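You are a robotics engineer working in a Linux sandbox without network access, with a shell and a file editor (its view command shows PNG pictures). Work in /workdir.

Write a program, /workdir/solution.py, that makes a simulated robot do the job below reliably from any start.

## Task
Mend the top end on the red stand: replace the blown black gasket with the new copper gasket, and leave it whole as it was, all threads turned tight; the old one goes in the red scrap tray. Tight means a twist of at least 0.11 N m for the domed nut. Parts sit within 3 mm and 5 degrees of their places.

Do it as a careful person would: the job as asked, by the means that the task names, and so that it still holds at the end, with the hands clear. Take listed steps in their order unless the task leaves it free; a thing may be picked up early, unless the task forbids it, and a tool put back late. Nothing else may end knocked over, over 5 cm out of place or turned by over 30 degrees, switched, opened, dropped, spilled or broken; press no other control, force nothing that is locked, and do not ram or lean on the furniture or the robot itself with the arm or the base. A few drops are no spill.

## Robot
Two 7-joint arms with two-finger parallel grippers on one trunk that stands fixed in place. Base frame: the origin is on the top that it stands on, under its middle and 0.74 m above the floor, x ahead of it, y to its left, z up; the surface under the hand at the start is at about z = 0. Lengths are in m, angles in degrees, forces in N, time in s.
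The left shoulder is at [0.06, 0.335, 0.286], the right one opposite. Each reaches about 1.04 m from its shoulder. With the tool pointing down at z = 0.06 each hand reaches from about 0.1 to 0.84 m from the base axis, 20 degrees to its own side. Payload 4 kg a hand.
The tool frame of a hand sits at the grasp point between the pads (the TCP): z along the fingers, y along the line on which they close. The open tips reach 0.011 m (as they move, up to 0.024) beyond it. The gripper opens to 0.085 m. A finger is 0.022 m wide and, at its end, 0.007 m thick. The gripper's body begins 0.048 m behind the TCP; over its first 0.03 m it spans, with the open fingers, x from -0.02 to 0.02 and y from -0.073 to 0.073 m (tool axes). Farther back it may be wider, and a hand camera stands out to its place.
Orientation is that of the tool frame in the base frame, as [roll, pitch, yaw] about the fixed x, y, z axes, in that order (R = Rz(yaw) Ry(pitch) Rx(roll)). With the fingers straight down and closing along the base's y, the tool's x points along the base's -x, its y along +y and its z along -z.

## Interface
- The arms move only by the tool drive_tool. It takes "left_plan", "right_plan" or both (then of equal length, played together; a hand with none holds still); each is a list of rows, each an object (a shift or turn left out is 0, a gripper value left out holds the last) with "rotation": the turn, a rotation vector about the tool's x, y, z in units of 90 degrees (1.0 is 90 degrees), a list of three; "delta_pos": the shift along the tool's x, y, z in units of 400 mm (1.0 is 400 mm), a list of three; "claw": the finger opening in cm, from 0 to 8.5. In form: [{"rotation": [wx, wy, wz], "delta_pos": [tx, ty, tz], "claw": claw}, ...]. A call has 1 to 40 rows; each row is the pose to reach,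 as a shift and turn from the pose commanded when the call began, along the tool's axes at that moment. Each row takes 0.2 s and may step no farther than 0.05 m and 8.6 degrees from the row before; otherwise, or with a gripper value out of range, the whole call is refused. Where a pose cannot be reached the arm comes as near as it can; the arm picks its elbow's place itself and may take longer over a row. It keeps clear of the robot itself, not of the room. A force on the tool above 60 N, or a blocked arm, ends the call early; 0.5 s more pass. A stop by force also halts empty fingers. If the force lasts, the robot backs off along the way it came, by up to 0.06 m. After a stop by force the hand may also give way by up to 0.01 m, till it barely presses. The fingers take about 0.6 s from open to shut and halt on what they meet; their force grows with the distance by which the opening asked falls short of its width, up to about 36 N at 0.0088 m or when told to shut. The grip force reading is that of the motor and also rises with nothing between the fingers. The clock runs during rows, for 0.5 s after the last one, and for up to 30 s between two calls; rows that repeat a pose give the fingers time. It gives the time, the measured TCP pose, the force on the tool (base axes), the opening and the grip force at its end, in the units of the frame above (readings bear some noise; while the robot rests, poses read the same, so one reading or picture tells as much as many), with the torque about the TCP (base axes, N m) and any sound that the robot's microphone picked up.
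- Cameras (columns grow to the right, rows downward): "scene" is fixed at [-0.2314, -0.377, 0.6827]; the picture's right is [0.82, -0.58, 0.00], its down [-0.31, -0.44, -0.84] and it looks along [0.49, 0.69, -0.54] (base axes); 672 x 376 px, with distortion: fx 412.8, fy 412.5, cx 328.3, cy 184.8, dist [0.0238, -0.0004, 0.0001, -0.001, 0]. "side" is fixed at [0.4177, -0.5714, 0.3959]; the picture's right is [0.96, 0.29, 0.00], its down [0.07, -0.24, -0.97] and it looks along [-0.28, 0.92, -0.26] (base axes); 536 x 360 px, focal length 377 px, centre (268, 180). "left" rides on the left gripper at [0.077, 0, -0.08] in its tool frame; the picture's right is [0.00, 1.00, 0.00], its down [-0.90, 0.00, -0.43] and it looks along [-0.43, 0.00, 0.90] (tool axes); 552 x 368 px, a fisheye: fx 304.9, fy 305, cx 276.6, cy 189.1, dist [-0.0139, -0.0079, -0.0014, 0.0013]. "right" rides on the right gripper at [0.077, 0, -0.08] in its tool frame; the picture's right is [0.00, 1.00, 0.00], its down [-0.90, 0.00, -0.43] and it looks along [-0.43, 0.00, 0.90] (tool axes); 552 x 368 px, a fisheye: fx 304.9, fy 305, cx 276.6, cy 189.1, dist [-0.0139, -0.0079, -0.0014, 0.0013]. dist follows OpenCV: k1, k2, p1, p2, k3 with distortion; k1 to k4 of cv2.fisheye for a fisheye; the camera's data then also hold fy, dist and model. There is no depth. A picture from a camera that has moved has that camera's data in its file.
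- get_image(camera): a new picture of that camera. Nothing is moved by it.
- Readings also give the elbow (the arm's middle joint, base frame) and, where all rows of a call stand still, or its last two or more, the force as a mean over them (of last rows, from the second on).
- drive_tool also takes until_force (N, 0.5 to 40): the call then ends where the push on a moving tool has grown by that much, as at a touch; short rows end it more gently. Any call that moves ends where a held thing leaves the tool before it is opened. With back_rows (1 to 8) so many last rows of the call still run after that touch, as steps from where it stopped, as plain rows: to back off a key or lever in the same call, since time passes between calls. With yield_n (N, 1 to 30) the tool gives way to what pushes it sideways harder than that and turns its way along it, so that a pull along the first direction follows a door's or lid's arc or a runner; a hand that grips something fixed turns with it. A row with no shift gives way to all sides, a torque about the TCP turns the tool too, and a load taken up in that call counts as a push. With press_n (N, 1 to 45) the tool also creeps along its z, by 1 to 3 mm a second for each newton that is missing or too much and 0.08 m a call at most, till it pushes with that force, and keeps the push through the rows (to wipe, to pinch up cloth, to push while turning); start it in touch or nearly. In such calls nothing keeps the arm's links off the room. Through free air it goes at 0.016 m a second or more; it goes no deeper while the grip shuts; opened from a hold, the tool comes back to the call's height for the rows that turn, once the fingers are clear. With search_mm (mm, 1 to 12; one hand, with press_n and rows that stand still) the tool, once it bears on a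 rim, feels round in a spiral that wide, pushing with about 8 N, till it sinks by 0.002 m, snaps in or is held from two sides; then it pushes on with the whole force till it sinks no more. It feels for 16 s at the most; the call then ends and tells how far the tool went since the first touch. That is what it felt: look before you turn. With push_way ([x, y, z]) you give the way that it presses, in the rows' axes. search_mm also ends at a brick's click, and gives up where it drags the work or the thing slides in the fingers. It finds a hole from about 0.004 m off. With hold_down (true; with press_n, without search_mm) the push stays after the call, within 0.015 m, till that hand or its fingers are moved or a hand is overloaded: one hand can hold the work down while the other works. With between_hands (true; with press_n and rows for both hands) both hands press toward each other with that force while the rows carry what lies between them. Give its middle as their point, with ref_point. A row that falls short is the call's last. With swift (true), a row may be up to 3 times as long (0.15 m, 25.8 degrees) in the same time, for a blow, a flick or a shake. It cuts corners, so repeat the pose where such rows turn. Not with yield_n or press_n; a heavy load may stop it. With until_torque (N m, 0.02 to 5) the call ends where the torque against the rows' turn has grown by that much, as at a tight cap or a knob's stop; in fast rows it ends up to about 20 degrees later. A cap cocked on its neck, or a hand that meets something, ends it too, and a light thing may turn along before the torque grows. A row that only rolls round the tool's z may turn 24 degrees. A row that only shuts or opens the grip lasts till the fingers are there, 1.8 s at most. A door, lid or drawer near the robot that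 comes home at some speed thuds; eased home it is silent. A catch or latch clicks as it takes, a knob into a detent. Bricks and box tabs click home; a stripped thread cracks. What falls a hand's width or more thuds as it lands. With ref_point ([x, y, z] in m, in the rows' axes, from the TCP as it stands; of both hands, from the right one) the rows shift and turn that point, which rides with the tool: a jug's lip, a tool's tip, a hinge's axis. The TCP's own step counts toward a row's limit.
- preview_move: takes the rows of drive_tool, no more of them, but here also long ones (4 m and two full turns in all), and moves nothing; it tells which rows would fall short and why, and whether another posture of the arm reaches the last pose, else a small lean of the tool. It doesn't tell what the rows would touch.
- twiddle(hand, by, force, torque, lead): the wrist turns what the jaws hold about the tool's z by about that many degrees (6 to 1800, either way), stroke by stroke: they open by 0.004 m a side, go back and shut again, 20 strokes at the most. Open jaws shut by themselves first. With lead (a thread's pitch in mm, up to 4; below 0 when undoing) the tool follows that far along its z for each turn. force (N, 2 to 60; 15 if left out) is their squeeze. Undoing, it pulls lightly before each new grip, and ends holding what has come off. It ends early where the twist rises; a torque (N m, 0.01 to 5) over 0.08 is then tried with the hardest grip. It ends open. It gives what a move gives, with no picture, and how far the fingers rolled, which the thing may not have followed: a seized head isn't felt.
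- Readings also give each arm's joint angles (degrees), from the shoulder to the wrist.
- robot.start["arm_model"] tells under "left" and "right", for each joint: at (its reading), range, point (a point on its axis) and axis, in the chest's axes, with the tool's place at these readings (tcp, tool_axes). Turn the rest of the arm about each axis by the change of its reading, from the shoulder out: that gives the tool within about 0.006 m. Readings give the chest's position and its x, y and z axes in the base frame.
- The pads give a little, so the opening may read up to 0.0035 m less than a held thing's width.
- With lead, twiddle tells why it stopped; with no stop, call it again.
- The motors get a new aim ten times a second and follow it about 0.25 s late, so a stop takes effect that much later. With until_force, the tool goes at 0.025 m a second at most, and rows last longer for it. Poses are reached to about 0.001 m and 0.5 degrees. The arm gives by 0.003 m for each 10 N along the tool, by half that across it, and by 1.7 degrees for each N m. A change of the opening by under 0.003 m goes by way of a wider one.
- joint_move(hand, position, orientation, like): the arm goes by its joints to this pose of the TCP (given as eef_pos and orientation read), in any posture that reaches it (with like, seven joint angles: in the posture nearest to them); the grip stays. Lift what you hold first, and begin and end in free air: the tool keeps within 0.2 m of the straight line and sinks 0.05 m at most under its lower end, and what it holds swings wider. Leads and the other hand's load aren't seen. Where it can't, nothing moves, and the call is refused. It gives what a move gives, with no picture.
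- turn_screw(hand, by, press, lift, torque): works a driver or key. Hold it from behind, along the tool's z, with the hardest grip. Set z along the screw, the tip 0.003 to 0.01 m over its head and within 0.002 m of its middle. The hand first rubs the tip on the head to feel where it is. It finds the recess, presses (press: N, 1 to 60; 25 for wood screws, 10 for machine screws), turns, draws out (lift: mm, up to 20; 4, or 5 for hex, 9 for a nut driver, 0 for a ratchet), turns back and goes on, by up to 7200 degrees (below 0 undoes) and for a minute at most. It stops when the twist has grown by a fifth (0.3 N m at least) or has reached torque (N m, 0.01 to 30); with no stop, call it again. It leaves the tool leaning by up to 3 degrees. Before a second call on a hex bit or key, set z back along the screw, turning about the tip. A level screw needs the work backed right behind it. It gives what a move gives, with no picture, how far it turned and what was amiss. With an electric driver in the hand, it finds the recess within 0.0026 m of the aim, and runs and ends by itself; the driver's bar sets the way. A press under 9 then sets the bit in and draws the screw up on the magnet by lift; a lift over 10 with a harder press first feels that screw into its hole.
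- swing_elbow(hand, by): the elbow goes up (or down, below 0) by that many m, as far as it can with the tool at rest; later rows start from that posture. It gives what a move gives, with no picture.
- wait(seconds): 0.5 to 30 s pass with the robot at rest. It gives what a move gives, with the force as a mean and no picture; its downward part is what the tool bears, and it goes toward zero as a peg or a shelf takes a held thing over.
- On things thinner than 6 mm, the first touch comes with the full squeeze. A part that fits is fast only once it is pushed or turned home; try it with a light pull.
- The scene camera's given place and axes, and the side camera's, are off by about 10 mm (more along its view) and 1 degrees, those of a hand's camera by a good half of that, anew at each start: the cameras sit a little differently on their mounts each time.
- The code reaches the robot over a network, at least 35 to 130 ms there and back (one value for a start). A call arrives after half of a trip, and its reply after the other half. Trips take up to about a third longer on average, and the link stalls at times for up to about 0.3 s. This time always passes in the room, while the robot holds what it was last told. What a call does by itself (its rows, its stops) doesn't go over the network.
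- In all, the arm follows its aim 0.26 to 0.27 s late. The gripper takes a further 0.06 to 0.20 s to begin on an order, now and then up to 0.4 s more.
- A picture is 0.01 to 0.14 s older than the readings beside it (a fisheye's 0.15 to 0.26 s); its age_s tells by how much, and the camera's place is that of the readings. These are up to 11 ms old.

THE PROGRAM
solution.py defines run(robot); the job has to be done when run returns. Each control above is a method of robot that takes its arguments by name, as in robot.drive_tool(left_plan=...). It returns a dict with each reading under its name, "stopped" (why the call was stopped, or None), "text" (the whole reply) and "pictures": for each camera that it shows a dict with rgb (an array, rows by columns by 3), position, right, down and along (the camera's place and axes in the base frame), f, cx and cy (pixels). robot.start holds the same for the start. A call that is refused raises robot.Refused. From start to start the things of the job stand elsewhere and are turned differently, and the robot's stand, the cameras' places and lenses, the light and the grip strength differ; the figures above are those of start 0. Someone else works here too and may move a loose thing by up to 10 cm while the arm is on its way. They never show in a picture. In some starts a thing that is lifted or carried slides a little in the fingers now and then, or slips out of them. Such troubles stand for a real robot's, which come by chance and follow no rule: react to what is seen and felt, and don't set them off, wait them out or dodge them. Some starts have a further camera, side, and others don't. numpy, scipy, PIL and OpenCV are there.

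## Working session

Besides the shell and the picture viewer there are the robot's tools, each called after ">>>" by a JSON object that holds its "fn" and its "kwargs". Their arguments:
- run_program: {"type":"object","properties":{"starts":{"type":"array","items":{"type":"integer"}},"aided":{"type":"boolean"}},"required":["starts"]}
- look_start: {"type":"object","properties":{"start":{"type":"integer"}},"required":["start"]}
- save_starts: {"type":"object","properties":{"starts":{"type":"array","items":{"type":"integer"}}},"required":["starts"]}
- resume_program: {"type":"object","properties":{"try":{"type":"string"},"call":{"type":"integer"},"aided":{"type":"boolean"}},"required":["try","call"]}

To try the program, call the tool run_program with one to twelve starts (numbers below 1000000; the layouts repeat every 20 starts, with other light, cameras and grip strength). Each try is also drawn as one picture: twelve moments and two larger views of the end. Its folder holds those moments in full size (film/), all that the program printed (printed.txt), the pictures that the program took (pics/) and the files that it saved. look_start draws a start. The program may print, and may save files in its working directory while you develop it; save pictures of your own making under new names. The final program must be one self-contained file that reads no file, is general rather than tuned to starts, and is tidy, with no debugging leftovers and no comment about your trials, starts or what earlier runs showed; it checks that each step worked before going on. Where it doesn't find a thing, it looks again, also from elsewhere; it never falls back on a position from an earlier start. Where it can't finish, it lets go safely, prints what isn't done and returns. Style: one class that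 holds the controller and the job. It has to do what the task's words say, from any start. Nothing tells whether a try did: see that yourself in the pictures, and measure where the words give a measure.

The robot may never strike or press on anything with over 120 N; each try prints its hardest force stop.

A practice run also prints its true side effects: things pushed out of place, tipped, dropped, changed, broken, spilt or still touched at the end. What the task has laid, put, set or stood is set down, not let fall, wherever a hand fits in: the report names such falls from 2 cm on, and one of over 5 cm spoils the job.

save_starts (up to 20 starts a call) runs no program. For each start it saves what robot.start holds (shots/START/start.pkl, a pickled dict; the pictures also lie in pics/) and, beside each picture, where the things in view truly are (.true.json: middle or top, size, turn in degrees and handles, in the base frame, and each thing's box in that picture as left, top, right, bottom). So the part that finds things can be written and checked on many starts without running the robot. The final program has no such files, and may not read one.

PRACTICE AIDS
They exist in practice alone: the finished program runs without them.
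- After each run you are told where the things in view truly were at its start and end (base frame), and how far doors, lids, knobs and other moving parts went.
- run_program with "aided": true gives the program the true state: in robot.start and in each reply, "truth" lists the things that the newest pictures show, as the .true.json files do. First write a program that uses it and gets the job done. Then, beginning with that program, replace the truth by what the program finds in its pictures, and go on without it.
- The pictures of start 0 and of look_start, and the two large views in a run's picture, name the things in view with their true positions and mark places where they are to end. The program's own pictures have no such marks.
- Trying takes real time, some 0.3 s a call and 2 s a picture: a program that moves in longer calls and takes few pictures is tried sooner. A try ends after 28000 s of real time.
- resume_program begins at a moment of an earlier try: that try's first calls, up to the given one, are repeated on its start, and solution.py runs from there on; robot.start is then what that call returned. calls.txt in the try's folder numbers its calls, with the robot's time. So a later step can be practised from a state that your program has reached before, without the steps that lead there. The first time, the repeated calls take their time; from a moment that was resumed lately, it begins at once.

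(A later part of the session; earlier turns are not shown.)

```bash
cd /workdir; ls; ls runs | tail -30; grep -h ^TRIAL runs/025*/log.txt
```

```text
dev
layouts.txt
pics
runs
shots
solution.py
start0
023_start132
023_start133
023_start134
023_start135
023_start136
023_start137
023_start138
023_start139
023_start140
023_start146
023_start147
023_start148
024_start120
024_start121
024_start122
024_start124
024_start126
024_start127
024_start128
024_start131
024_start133
024_start136
024_start137
024_start139
025_start127
025_start131
025_start133
025_start136
025_start138
025_start140
TRIAL l0 False z0 26.8 o 0.2 z 29.2 F 6.4 end 0.2 [270.1,33.5,4.0]/[0.0,0.0,-0.1] [58.7,0.6,25.3]/[179.9,0.0,90.0]
TRIAL l0press False z0 27.0 o 0.1 z 29.2 F 12.6 end 0.1 [269.5,33.2,3.8]/[0.0,0.0,-0.6] [56.7,-1.3,25.7]/[179.7,-0.1,90.1]
TRIAL soft False z0 29.0 o 21.3 z 30.0 F 2.7 end 0.1 [270.3,33.4,3.7]/[0.0,0.0,-0.2] [44.2,-0.7,39.2]/[164.8,-0.1,89.7]
TRIAL l5press False z0 27.8 o 0.2 z 29.7 F 12.0 end 0.2 [271.3,34.4,3.9]/[-0.2,0.3,3.8] [45.4,-0.1,30.0]/[174.7,-0.5,90.1]
TRIAL softpress True z0 29.0 o 20.9 z 30.0 F 8.4 end 20.4 [274.0,33.9,3.8]/[0.0,0.0,2.8] [45.6,-0.0,39.6]/[164.5,0.1,90.8]
TRIAL press True z0 29.0 o 20.4 z 30.1 F 9.6 end 20.4 [269.8,33.8,3.6]/[0.0,0.0,-0.2] [45.3,-0.8,39.8]/[164.3,0.1,90.3]
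TRIAL base False z0 29.0 o 0.3 z 31.1 F 6.1 end 0.3 [270.8,33.2,3.8]/[0.0,0.0,-0.5] [44.5,-0.9,40.2]/[164.9,-0.2,89.8]
TRIAL soft5 False z0 27.8 o 18.8 z 29.8 F 4.4 end 0.3 [273.6,35.8,4.0]/[0.0,0.0,0.0] [46.0,-0.6,30.0]/[174.9,-0.2,89.9]
TRIAL l25 False z0 29.5 o 21.3 z 30.6 F 2.4 end 0.0 [274.7,35.9,3.9]/[0.0,0.0,-1.8] [41.5,0.8,48.8]/[155.0,0.1,90.2]
TRIAL above True z0 28.7 o 20.9 z 30.2 F -0.2 end 20.9 [273.2,37.2,3.6]/[0.0,0.0,-9.6] [44.6,0.2,39.3]/[164.4,0.2,91.2]
TRIAL l5 False z0 28.0 o 0.0 z 29.9 F 4.0 end 0.0 [270.7,34.3,3.8]/[0.0,0.0,-0.4] [45.5,-0.9,30.1]/[175.0,-0.2,90.1]
TRIAL l5 False z0 27.8 o 0.0 z 30.0 F 5.0 end 0.0 [272.2,36.1,3.5]/[0.0,0.0,-2.3] [46.3,0.5,30.6]/[175.0,-0.2,90.3]
TRIAL l25 True z0 29.4 o 20.9 z 30.4 F 4.5 end 20.9 [273.9,37.4,3.6]/[0.0,0.0,-4.4] [43.1,1.4,49.6]/[154.7,0.9,92.2]
TRIAL base False z0 29.0 o 0.1 z 31.3 F 4.3 end 0.1 [271.0,34.2,3.6]/[0.0,0.0,-0.3] [43.6,-0.7,40.3]/[165.1,-0.2,90.2]
TRIAL soft False z0 29.0 o 21.3 z 30.1 F 3.8 end 0.1 [271.0,36.2,3.7]/[0.0,0.0,-3.3] [44.5,-0.2,39.6]/[164.7,-0.2,89.8]
TRIAL above False z0 29.1 o 0.0 z 31.1 F 4.1 end 0.0 [273.3,37.6,3.7]/[0.0,0.0,-7.4] [44.2,-0.5,40.2]/[165.0,-0.2,89.9]
TRIAL l0 False z0 27.0 o 0.2 z 29.1 F 5.4 end 0.2 [277.7,37.3,3.7]/[0.0,0.0,-6.9] [58.6,0.9,25.3]/[-179.9,-0.2,89.9]
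TRIAL press True z0 29.1 o 21.1 z 30.1 F 10.2 end 21.2 [276.9,38.2,3.8]/[0.0,0.0,-6.6] [46.9,2.6,40.0]/[164.6,0.8,93.4]
TRIAL soft5 False z0 44.5 o 19.4 z 44.4 F 0.9 end 0.0 [269.7,32.9,11.5]/[0.0,0.0,-0.3] [45.7,0.1,36.9]/[175.1,0.1,89.9]
TRIAL l5press False z0 27.7 o 0.0 z 29.6 F 11.0 end 0.0 [272.9,33.3,11.0]/[0.0,0.0,3.0] [46.2,-0.8,22.7]/[175.0,-0.1,90.1]
TRIAL l0press False z0 27.1 o 0.0 z 29.0 F 11.8 end 0.0 [277.6,34.7,3.5]/[0.0,0.0,2.4] [57.8,-0.9,25.8]/[179.7,-0.2,90.2]
TRIAL softpress True z0 29.0 o 21.1 z 29.9 F 7.4 end 20.3 [279.1,34.7,3.7]/[0.0,0.0,1.8] [45.3,0.5,39.5]/[164.7,0.5,91.7]
TRIAL soft True z0 29.1 o 21.1 z 30.0 F 2.0 end 20.8 [270.8,-16.4,4.2]/[0.0,0.0,-0.0] [45.6,-1.2,39.4]/[164.3,-0.3,88.8]
TRIAL above True z0 28.9 o 20.9 z 30.3 F 0.6 end 20.0 [270.5,-16.2,4.0]/[0.0,0.0,0.2] [45.3,1.3,39.2]/[164.5,0.1,91.1]
TRIAL l0 False z0 26.8 o 0.1 z 29.2 F 5.8 end 0.1 [270.2,-17.0,3.9]/[0.0,0.0,0.1] [59.0,-0.4,25.4]/[179.9,-0.1,90.0]
TRIAL l5press False z0 27.6 o 0.0 z 29.6 F 13.7 end 0.0 [270.7,-17.1,3.9]/[0.0,0.0,0.4] [45.6,0.4,29.6]/[175.2,-0.1,90.2]
TRIAL base False z0 28.7 o 20.4 z 30.0 F 4.0 end 0.0 [273.4,-17.0,4.3]/[0.0,0.0,0.3] [45.5,-0.4,38.8]/[165.0,-0.0,90.2]
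TRIAL l25 True z0 29.5 o 20.7 z 30.7 F 3.9 end 20.7 [274.4,-24.0,4.4]/[0.0,0.0,0.1] [42.9,-0.8,49.1]/[154.7,-0.4,89.0]
TRIAL l5 True z0 27.6 o 21.3 z 29.0 F 3.1 end 21.3 [271.7,-16.8,3.9]/[0.0,0.0,-0.2] [47.5,3.0,29.2]/[174.4,0.3,92.8]
TRIAL soft5 False z0 27.6 o 16.7 z 30.2 F 6.9 end 0.0 [267.8,-15.2,4.6]/[0.0,0.0,-1.6] [46.2,0.0,29.8]/[175.0,-0.2,89.9]
TRIAL press True z0 29.0 o 20.9 z 30.0 F 11.5 end 20.9 [266.5,-14.7,4.1]/[0.0,0.0,-1.0] [45.1,2.2,39.3]/[164.3,0.6,92.1]
TRIAL l0press False z0 27.0 o 0.0 z 28.8 F 12.7 end 0.0 [269.4,-16.0,11.7]/[0.0,0.0,-0.3] [58.0,-0.1,17.3]/[179.8,-0.1,90.1]
TRIAL softpress True z0 29.2 o 21.2 z 30.1 F 9.4 end 20.8 [276.3,-14.5,4.3]/[0.0,0.0,-0.4] [45.3,-1.2,38.8]/[164.8,-0.3,88.7]
TRIAL l0press False z0 27.0 o 0.0 z 28.9 F 12.8 end 0.6 [270.5,-17.1,3.1]/[0.0,0.0,-0.0] [58.0,-0.5,25.9]/[179.9,-0.1,90.2]
TRIAL above True z0 28.9 o 21.0 z 30.1 F 2.0 end 21.0 [273.0,-16.8,4.1]/[0.0,0.0,-0.6] [45.3,0.9,38.9]/[164.6,0.1,90.6]
TRIAL l5press False z0 27.9 o 20.5 z 29.0 F 10.1 end 0.1 [270.8,-16.4,3.9]/[0.0,0.0,-0.5] [45.8,-0.5,29.5]/[174.7,-0.3,89.9]
TRIAL base False z0 28.9 o 0.1 z 31.0 F 6.1 end 0.1 [276.9,-13.9,4.2]/[0.0,0.0,-5.2] [44.4,-0.9,39.7]/[164.9,-0.2,89.8]
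TRIAL l0 False z0 27.0 o 0.0 z 29.2 F 7.4 end 0.0 [276.3,-13.2,3.8]/[0.0,0.0,-5.4] [58.2,0.1,25.5]/[179.9,-0.2,90.1]
TRIAL soft5 True z0 27.8 o 21.1 z 28.9 F 3.3 end 21.3 [276.5,-12.1,4.0]/[0.0,0.0,-5.1] [47.4,-0.7,29.6]/[174.3,-0.1,89.3]
TRIAL l25 True z0 29.3 o 21.0 z 30.5 F 4.2 end 20.7 [272.6,-17.0,4.7]/[0.0,0.0,0.6] [41.8,1.3,48.4]/[154.8,0.5,91.1]
TRIAL press True z0 28.9 o 20.7 z 29.8 F 10.9 end 20.7 [276.5,-13.0,4.3]/[0.0,0.0,3.9] [46.5,0.5,39.4]/[164.7,-0.0,90.3]
TRIAL softpress True z0 28.9 o 21.3 z 30.1 F 8.5 end 21.3 [277.1,-13.6,4.4]/[0.0,0.0,4.6] [45.0,0.1,39.5]/[164.1,-0.2,89.8]
TRIAL soft True z0 28.9 o 21.1 z 30.0 F 3.7 end 20.9 [275.3,-15.0,4.5]/[0.0,0.0,2.5] [45.8,-0.2,39.3]/[164.4,-0.2,89.7]
TRIAL l5 False z0 27.6 o 0.0 z 29.9 F 6.5 end 0.0 [274.6,-13.4,3.8]/[0.0,0.0,1.0] [46.6,-0.3,30.1]/[175.2,-0.1,89.9]
TRIAL l0press False z0 27.0 o 0.0 z 28.8 F 14.5 end 0.0 [272.2,-65.7,4.5]/[0.0,0.0,-0.6] [58.6,-0.2,24.6]/[179.7,-0.2,90.2]
TRIAL press False z0 29.0 o 0.1 z 30.8 F 13.5 end 0.1 [273.2,-65.9,4.2]/[0.0,0.0,-0.9] [45.3,-2.1,39.4]/[165.2,-0.3,89.8]
TRIAL l5press False z0 27.7 o 0.0 z 29.6 F 14.7 end 0.0 [267.9,-64.4,4.5]/[0.0,0.0,-4.0] [45.8,-1.4,29.0]/[175.2,-0.1,90.0]
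TRIAL softpress True z0 28.8 o 21.4 z 29.9 F 9.3 end 20.8 [269.0,-64.4,4.9]/[0.0,0.0,-3.9] [44.7,0.2,38.7]/[164.7,0.1,90.2]
TRIAL above False z0 28.9 o 20.3 z 30.2 F 2.2 end 0.1 [272.0,-66.3,4.3]/[0.0,0.0,-0.8] [45.1,-0.7,38.6]/[165.3,0.1,90.0]
TRIAL l0 False z0 26.9 o 0.2 z 29.1 F 7.2 end 0.2 [275.1,-63.3,4.7]/[0.0,0.0,3.4] [59.0,-0.8,24.5]/[179.9,-0.1,90.0]
TRIAL base True z0 28.9 o 20.9 z 30.2 F 3.4 end 20.9 [275.4,-64.2,4.6]/[0.0,0.0,3.3] [45.5,0.1,38.6]/[164.8,0.0,90.1]
TRIAL soft False z0 28.9 o 21.1 z 30.3 F 3.4 end 0.1 [272.8,-65.5,5.2]/[0.0,0.0,-0.9] [44.2,0.1,38.1]/[164.7,0.1,90.2]
TRIAL l5 True z0 27.7 o 20.6 z 29.1 F 4.6 end 20.6 [274.3,-66.2,4.4]/[0.0,0.0,4.0] [47.6,0.8,29.3]/[174.5,0.1,90.8]
TRIAL soft5 False z0 27.8 o 19.0 z 29.5 F 6.9 end 0.0 [261.3,-64.2,4.2]/[0.0,0.0,-12.8] [46.4,0.0,29.3]/[175.2,0.0,90.1]
TRIAL l5press False z0 27.8 o 0.1 z 29.7 F 17.1 end 0.1 [262.4,-64.2,4.8]/[0.0,0.0,-13.8] [45.8,0.3,28.8]/[175.3,-0.1,90.1]
TRIAL l0 False z0 27.0 o 0.2 z 29.2 F 6.2 end 0.2 [266.1,-64.5,4.6]/[0.0,0.0,-14.6] [59.0,0.3,24.6]/[180.0,-0.1,90.2]
TRIAL soft5 False z0 27.8 o 18.6 z 29.7 F 7.6 end 0.0 [265.4,-65.6,3.6]/[0.0,0.0,-14.6] [45.6,0.2,30.2]/[175.0,-0.2,90.0]
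TRIAL l5 False z0 27.7 o 0.0 z 29.8 F 7.3 end 0.0 [267.5,-63.5,4.5]/[0.0,0.0,-15.9] [45.4,-0.2,29.4]/[174.9,-0.0,89.9]
TRIAL l0press False z0 27.0 o 0.2 z 28.8 F 16.7 end 0.2 [267.6,-64.0,4.3]/[0.0,0.0,-15.3] [58.3,0.5,24.8]/[179.7,-0.1,90.1]
TRIAL l0press False z0 27.0 o 0.2 z 29.0 F 13.6 end 0.2 [222.8,33.8,4.1]/[0.0,0.0,0.2] [57.4,0.2,25.2]/[179.7,0.0,90.0]
TRIAL l0 False z0 26.9 o 0.0 z 29.2 F 5.0 end 0.0 [224.6,34.1,4.0]/[0.0,0.0,0.3] [58.4,0.2,25.3]/[179.9,-0.1,90.3]
TRIAL soft5 False z0 27.6 o 18.7 z 29.9 F 5.4 end 0.1 [224.5,33.9,4.0]/[0.0,0.0,0.5] [47.0,0.4,30.1]/[175.1,-0.1,90.1]
TRIAL soft False z0 29.0 o 21.1 z 30.0 F 2.6 end 0.3 [225.2,34.3,4.2]/[0.0,0.0,-0.5] [45.1,-0.1,38.9]/[164.9,-0.1,89.8]
TRIAL press False z0 29.0 o 16.3 z 31.5 F 15.3 end 0.0 [227.7,34.5,4.5]/[0.0,0.0,3.7] [43.7,-0.7,39.8]/[164.8,-0.1,90.0]
TRIAL l25 False z0 29.4 o 0.0 z 31.8 F 6.1 end 0.0 [225.6,35.7,4.3]/[0.0,0.0,5.1] [41.3,0.6,49.6]/[155.0,0.0,90.3]
TRIAL softpress True z0 28.9 o 21.3 z 29.8 F 8.4 end 20.9 [225.2,35.6,3.9]/[0.0,0.0,5.2] [45.3,1.5,39.0]/[164.4,0.2,91.0]
TRIAL l5press False z0 27.6 o 0.0 z 29.7 F 12.2 end 0.0 [222.4,34.3,4.2]/[0.0,0.0,0.3] [44.7,-0.9,29.5]/[174.9,-0.2,89.9]
TRIAL l5 False z0 27.8 o 0.1 z 29.9 F 6.3 end 0.1 [229.8,35.0,4.3]/[0.0,0.0,-1.3] [46.4,-0.2,29.8]/[175.0,-0.1,89.9]
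TRIAL base True z0 29.0 o 20.8 z 30.1 F 2.9 end 20.8 [231.8,35.2,4.1]/[0.0,0.0,-1.9] [45.4,0.8,38.7]/[164.4,-0.0,90.3]
TRIAL above False z0 28.8 o 0.1 z 31.3 F 4.1 end 0.1 [223.1,33.4,4.2]/[0.0,0.0,0.1] [45.1,-0.7,40.3]/[164.9,0.2,89.9]
TRIAL l0 False z0 27.0 o 0.0 z 29.2 F 5.9 end 0.0 [228.0,34.8,4.0]/[0.0,0.0,0.7] [58.2,-0.9,25.4]/[179.8,-0.1,89.8]
TRIAL soft5 False z0 27.8 o 18.9 z 29.9 F 4.6 end 0.0 [227.9,35.7,4.2]/[0.0,0.0,1.9] [47.1,0.2,29.9]/[175.0,-0.2,90.2]
TRIAL soft False z0 28.9 o 21.3 z 30.2 F 3.8 end 0.1 [229.1,36.8,4.1]/[0.0,0.0,0.8] [44.9,-0.5,38.9]/[165.1,0.0,90.1]
TRIAL press False z0 28.9 o 20.6 z 30.1 F 12.5 end 0.0 [232.5,36.6,4.3]/[0.0,0.0,5.1] [44.4,0.1,38.7]/[164.9,-0.0,90.2]
TRIAL above False z0 29.0 o 0.0 z 31.3 F 3.3 end 0.0 [236.0,36.3,4.5]/[0.0,0.0,6.6] [44.5,-0.5,39.6]/[165.0,-0.1,90.4]
TRIAL l5press False z0 28.0 o 0.2 z 29.8 F 12.9 end 0.2 [239.4,37.2,4.2]/[0.0,0.0,6.9] [44.7,-0.6,29.7]/[174.8,-0.2,90.1]
TRIAL base False z0 29.1 o 0.1 z 30.9 F 5.9 end 0.1 [242.1,38.4,4.5]/[0.0,0.0,4.9] [45.5,-0.1,39.4]/[165.2,-0.4,90.0]
TRIAL l0press False z0 26.9 o 0.1 z 29.1 F 12.6 end 0.1 [249.1,41.6,4.2]/[0.0,0.0,7.3] [57.6,-0.9,25.2]/[179.7,-0.2,90.0]
TRIAL l25 False z0 29.3 o 0.0 z 31.5 F 5.1 end 0.0 [254.6,42.7,4.3]/[0.0,0.0,8.5] [41.0,-1.0,49.0]/[155.1,-0.2,90.0]
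TRIAL softpress True z0 29.0 o 21.2 z 29.9 F 7.7 end 20.9 [258.7,43.8,4.5]/[0.0,0.0,8.9] [45.3,-0.1,38.9]/[164.7,-0.2,89.7]
TRIAL l5 False z0 47.2 o 0.0 z 48.4 F 5.6 end 0.0 [220.5,33.0,13.2]/[0.0,0.0,1.5] [45.8,0.5,39.2]/[175.1,0.1,90.3]
TRIAL softpress True z0 28.9 o 20.8 z 29.9 F 7.1 end 20.7 [171.8,-103.4,4.8]/[0.0,0.0,-179.9] [47.1,1.1,40.1]/[163.2,0.0,90.0]
TRIAL soft False z0 29.0 o 21.8 z 30.0 F 2.7 end 0.0 [173.0,-102.6,4.6]/[0.0,0.0,180.0] [46.2,0.2,38.5]/[165.2,0.5,90.0]
TRIAL press True z0 28.9 o 20.6 z 29.9 F 13.1 end 20.6 [177.1,-105.0,4.6]/[0.0,0.0,-176.2] [46.0,-1.5,38.7]/[164.5,-0.5,87.7]
TRIAL l5press False z0 27.9 o 0.1 z 29.7 F 14.4 end 0.1 [171.5,-105.1,4.9]/[0.0,0.0,-180.0] [49.2,2.2,28.8]/[175.5,0.0,90.1]
TRIAL base True z0 28.9 o 20.9 z 30.3 F 4.0 end 20.9 [170.3,-104.6,4.9]/[0.0,0.0,179.8] [45.9,-0.2,38.5]/[164.7,-0.3,88.7]
TRIAL soft5 False z0 27.7 o 18.7 z 29.6 F 6.3 end 0.0 [171.7,-104.8,4.6]/[0.0,0.0,179.9] [47.8,-0.5,29.0]/[175.3,0.1,90.0]
TRIAL l0press False z0 27.2 o 0.0 z 28.9 F 16.3 end 1.0 [172.4,-105.8,4.2]/[0.0,0.0,-178.8] [60.1,0.4,24.6]/[-179.9,0.0,90.0]
TRIAL l0 False z0 27.1 o 0.1 z 29.4 F 6.3 end 0.1 [170.4,-104.9,4.3]/[0.0,0.0,-178.4] [58.6,0.1,25.1]/[-180.0,0.4,90.1]
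TRIAL above True z0 29.1 o 21.0 z 30.1 F 0.4 end 21.0 [169.5,-106.1,16.8]/[0.0,0.0,-179.4] [43.4,-2.0,38.2]/[164.2,-0.5,87.1]
TRIAL l25 False z0 44.2 o 0.0 z 44.2 F 0.6 end 0.0 [171.0,-103.4,4.8]/[0.0,0.0,-179.7] [36.2,0.2,60.2]/[155.1,0.2,89.9]
TRIAL l5 False z0 28.0 o 0.0 z 29.9 F 6.5 end 0.0 [170.2,-107.1,11.9]/[0.0,0.0,179.6] [48.6,-0.2,22.2]/[175.1,-0.1,89.8]
TRIAL softpress True z0 28.9 o 21.3 z 30.1 F 7.6 end 20.9 [169.9,-104.9,3.3]/[0.0,0.0,179.8] [46.3,1.3,39.2]/[164.4,0.1,89.9]
TRIAL l0press False z0 26.8 o 0.1 z 28.9 F 13.7 end 0.1 [172.0,-104.6,4.6]/[0.0,0.0,-179.7] [61.3,1.1,23.8]/[-179.5,-0.0,90.0]
TRIAL soft True z0 28.9 o 21.2 z 30.0 F 3.7 end 21.2 [171.1,-105.3,15.7]/[0.0,0.0,-179.5] [44.2,-2.6,40.0]/[163.5,-0.8,86.4]
TRIAL press True z0 28.9 o 21.1 z 29.8 F 11.0 end 21.1 [170.6,-105.7,13.1]/[0.0,0.0,179.3] [44.2,-1.5,37.9]/[164.7,-0.4,87.7]
TRIAL base True z0 29.0 o 20.7 z 30.3 F 3.9 end 20.7 [172.4,-104.2,5.1]/[0.0,0.0,-179.7] [44.5,-0.1,38.2]/[164.6,-0.2,89.4]
TRIAL l25 False z0 43.8 o 0.1 z 43.8 F -0.8 end 0.1 [171.9,-103.9,5.2]/[0.0,0.0,-180.0] [37.2,0.4,59.6]/[155.3,0.1,90.3]
TRIAL l0 False z0 27.1 o 0.0 z 29.1 F 6.9 end 0.0 [172.2,-104.1,4.3]/[0.0,0.0,-179.8] [60.6,0.3,24.8]/[-180.0,-0.1,89.8]
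TRIAL l5press False z0 27.8 o 0.0 z 29.4 F 15.0 end 0.0 [170.9,-104.6,4.7]/[0.0,0.0,179.6] [48.4,0.4,28.6]/[175.5,-0.0,90.0]
TRIAL l5 False z0 27.6 o 0.0 z 29.8 F 6.9 end 0.0 [170.7,-105.4,4.5]/[0.0,0.0,179.6] [48.2,0.2,29.4]/[175.3,0.0,90.3]
TRIAL above True z0 29.0 o 20.4 z 30.4 F 2.2 end 20.4 [170.3,-105.8,4.5]/[0.0,0.0,-180.0] [45.8,-0.4,38.8]/[164.3,-0.1,88.8]
TRIAL soft5 False z0 27.8 o 18.9 z 29.7 F 6.5 end 0.1 [171.6,-103.2,5.0]/[0.0,0.0,-179.7] [47.0,1.0,28.8]/[175.1,-0.1,90.0]
TRIAL softpress True z0 29.0 o 21.0 z 29.8 F 8.4 end 21.1 [175.8,34.0,4.0]/[0.0,0.0,-0.9] [44.8,1.0,44.4]/[160.1,0.1,90.4]
TRIAL l5 False z0 27.9 o 0.0 z 29.9 F 5.5 end 0.0 [176.2,34.7,3.8]/[0.0,0.0,-1.3] [46.5,-1.1,30.3]/[174.9,-0.0,89.9]
TRIAL above True z0 28.8 o 20.6 z 30.2 F -0.1 end 20.6 [175.1,34.1,3.3]/[0.0,0.0,1.0] [46.2,0.3,39.7]/[164.7,-0.0,89.1]
TRIAL base True z0 29.0 o 20.9 z 29.8 F 3.1 end 20.9 [175.3,36.2,3.6]/[0.0,0.0,-0.9] [45.3,0.4,39.2]/[164.7,-0.1,89.6]
TRIAL l0press False z0 27.0 o 0.2 z 29.0 F 13.1 end 0.2 [176.0,36.6,3.6]/[0.0,0.0,-0.8] [57.4,-0.1,25.7]/[179.7,-0.1,90.2]
TRIAL soft5 False z0 27.6 o 17.8 z 30.1 F 7.7 end 0.0 [176.8,36.8,3.8]/[0.0,0.0,0.4] [46.3,-0.5,30.6]/[174.9,-0.1,90.1]
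TRIAL press True z0 28.9 o 20.8 z 30.0 F 11.8 end 20.8 [176.0,37.8,3.9]/[-0.4,-0.4,2.3] [44.3,2.1,39.6]/[164.2,0.6,91.0]
TRIAL soft True z0 29.0 o 21.6 z 29.9 F 3.4 end 21.6 [175.7,36.5,4.0]/[0.0,0.0,-1.4] [46.5,-0.9,39.8]/[164.2,-0.4,88.5]
TRIAL l5press False z0 27.8 o 0.1 z 29.5 F 11.6 end 0.1 [176.2,36.0,3.6]/[0.0,0.0,-1.2] [45.5,0.4,29.9]/[175.1,-0.1,90.1]
TRIAL l0 False z0 26.8 o 0.0 z 29.2 F 6.3 end 0.0 [178.0,36.2,3.7]/[0.0,0.0,-0.7] [58.0,-0.2,25.6]/[179.9,-0.1,90.0]
TRIAL soft True z0 29.1 o 21.3 z 30.0 F 3.6 end 21.1 [178.3,36.5,3.7]/[0.0,0.0,-0.2] [45.2,1.7,39.6]/[164.5,0.2,90.7]
TRIAL l0 False z0 26.9 o 0.0 z 29.3 F 6.2 end 0.0 [176.1,37.0,3.8]/[0.0,0.0,-1.2] [57.5,-0.0,25.7]/[179.8,-0.0,89.6]
TRIAL softpress True z0 28.8 o 21.4 z 30.1 F 8.6 end 21.4 [176.3,37.0,3.7]/[0.0,0.0,-0.7] [42.9,0.7,43.8]/[159.9,-0.1,89.8]
TRIAL base True z0 28.8 o 21.4 z 30.2 F 3.5 end 21.4 [176.0,34.4,3.1]/[0.0,0.0,-1.4] [45.7,-0.7,39.8]/[164.4,-0.4,88.6]
TRIAL above True z0 28.9 o 20.4 z 30.4 F 2.1 end 20.4 [176.4,35.7,3.8]/[0.0,0.0,-1.0] [45.2,-0.0,39.7]/[164.6,-0.1,89.0]
TRIAL soft5 False z0 27.7 o 18.9 z 29.8 F 5.8 end 0.0 [176.1,36.3,3.7]/[0.0,0.0,-0.9] [46.0,0.5,30.2]/[175.0,-0.1,90.0]
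TRIAL l0press False z0 26.9 o 0.0 z 28.6 F 13.5 end 0.0 [177.1,36.7,3.8]/[0.0,0.0,-1.3] [56.6,0.7,25.3]/[179.5,-0.2,90.0]
TRIAL l5 False z0 27.7 o 0.0 z 29.9 F 6.9 end 0.0 [178.9,37.4,3.6]/[0.0,0.0,-0.6] [45.6,0.2,30.4]/[175.0,-0.2,90.2]
TRIAL l5press False z0 27.7 o 20.9 z 28.9 F 13.4 end 0.0 [182.3,38.8,3.5]/[0.0,0.0,-0.6] [45.7,1.1,29.6]/[174.8,-0.0,89.9]
TRIAL press True z0 29.0 o 20.8 z 30.0 F 9.5 end 20.8 [187.4,36.0,3.8]/[0.0,0.0,-1.1] [45.3,2.4,39.3]/[165.1,0.3,91.5]
```

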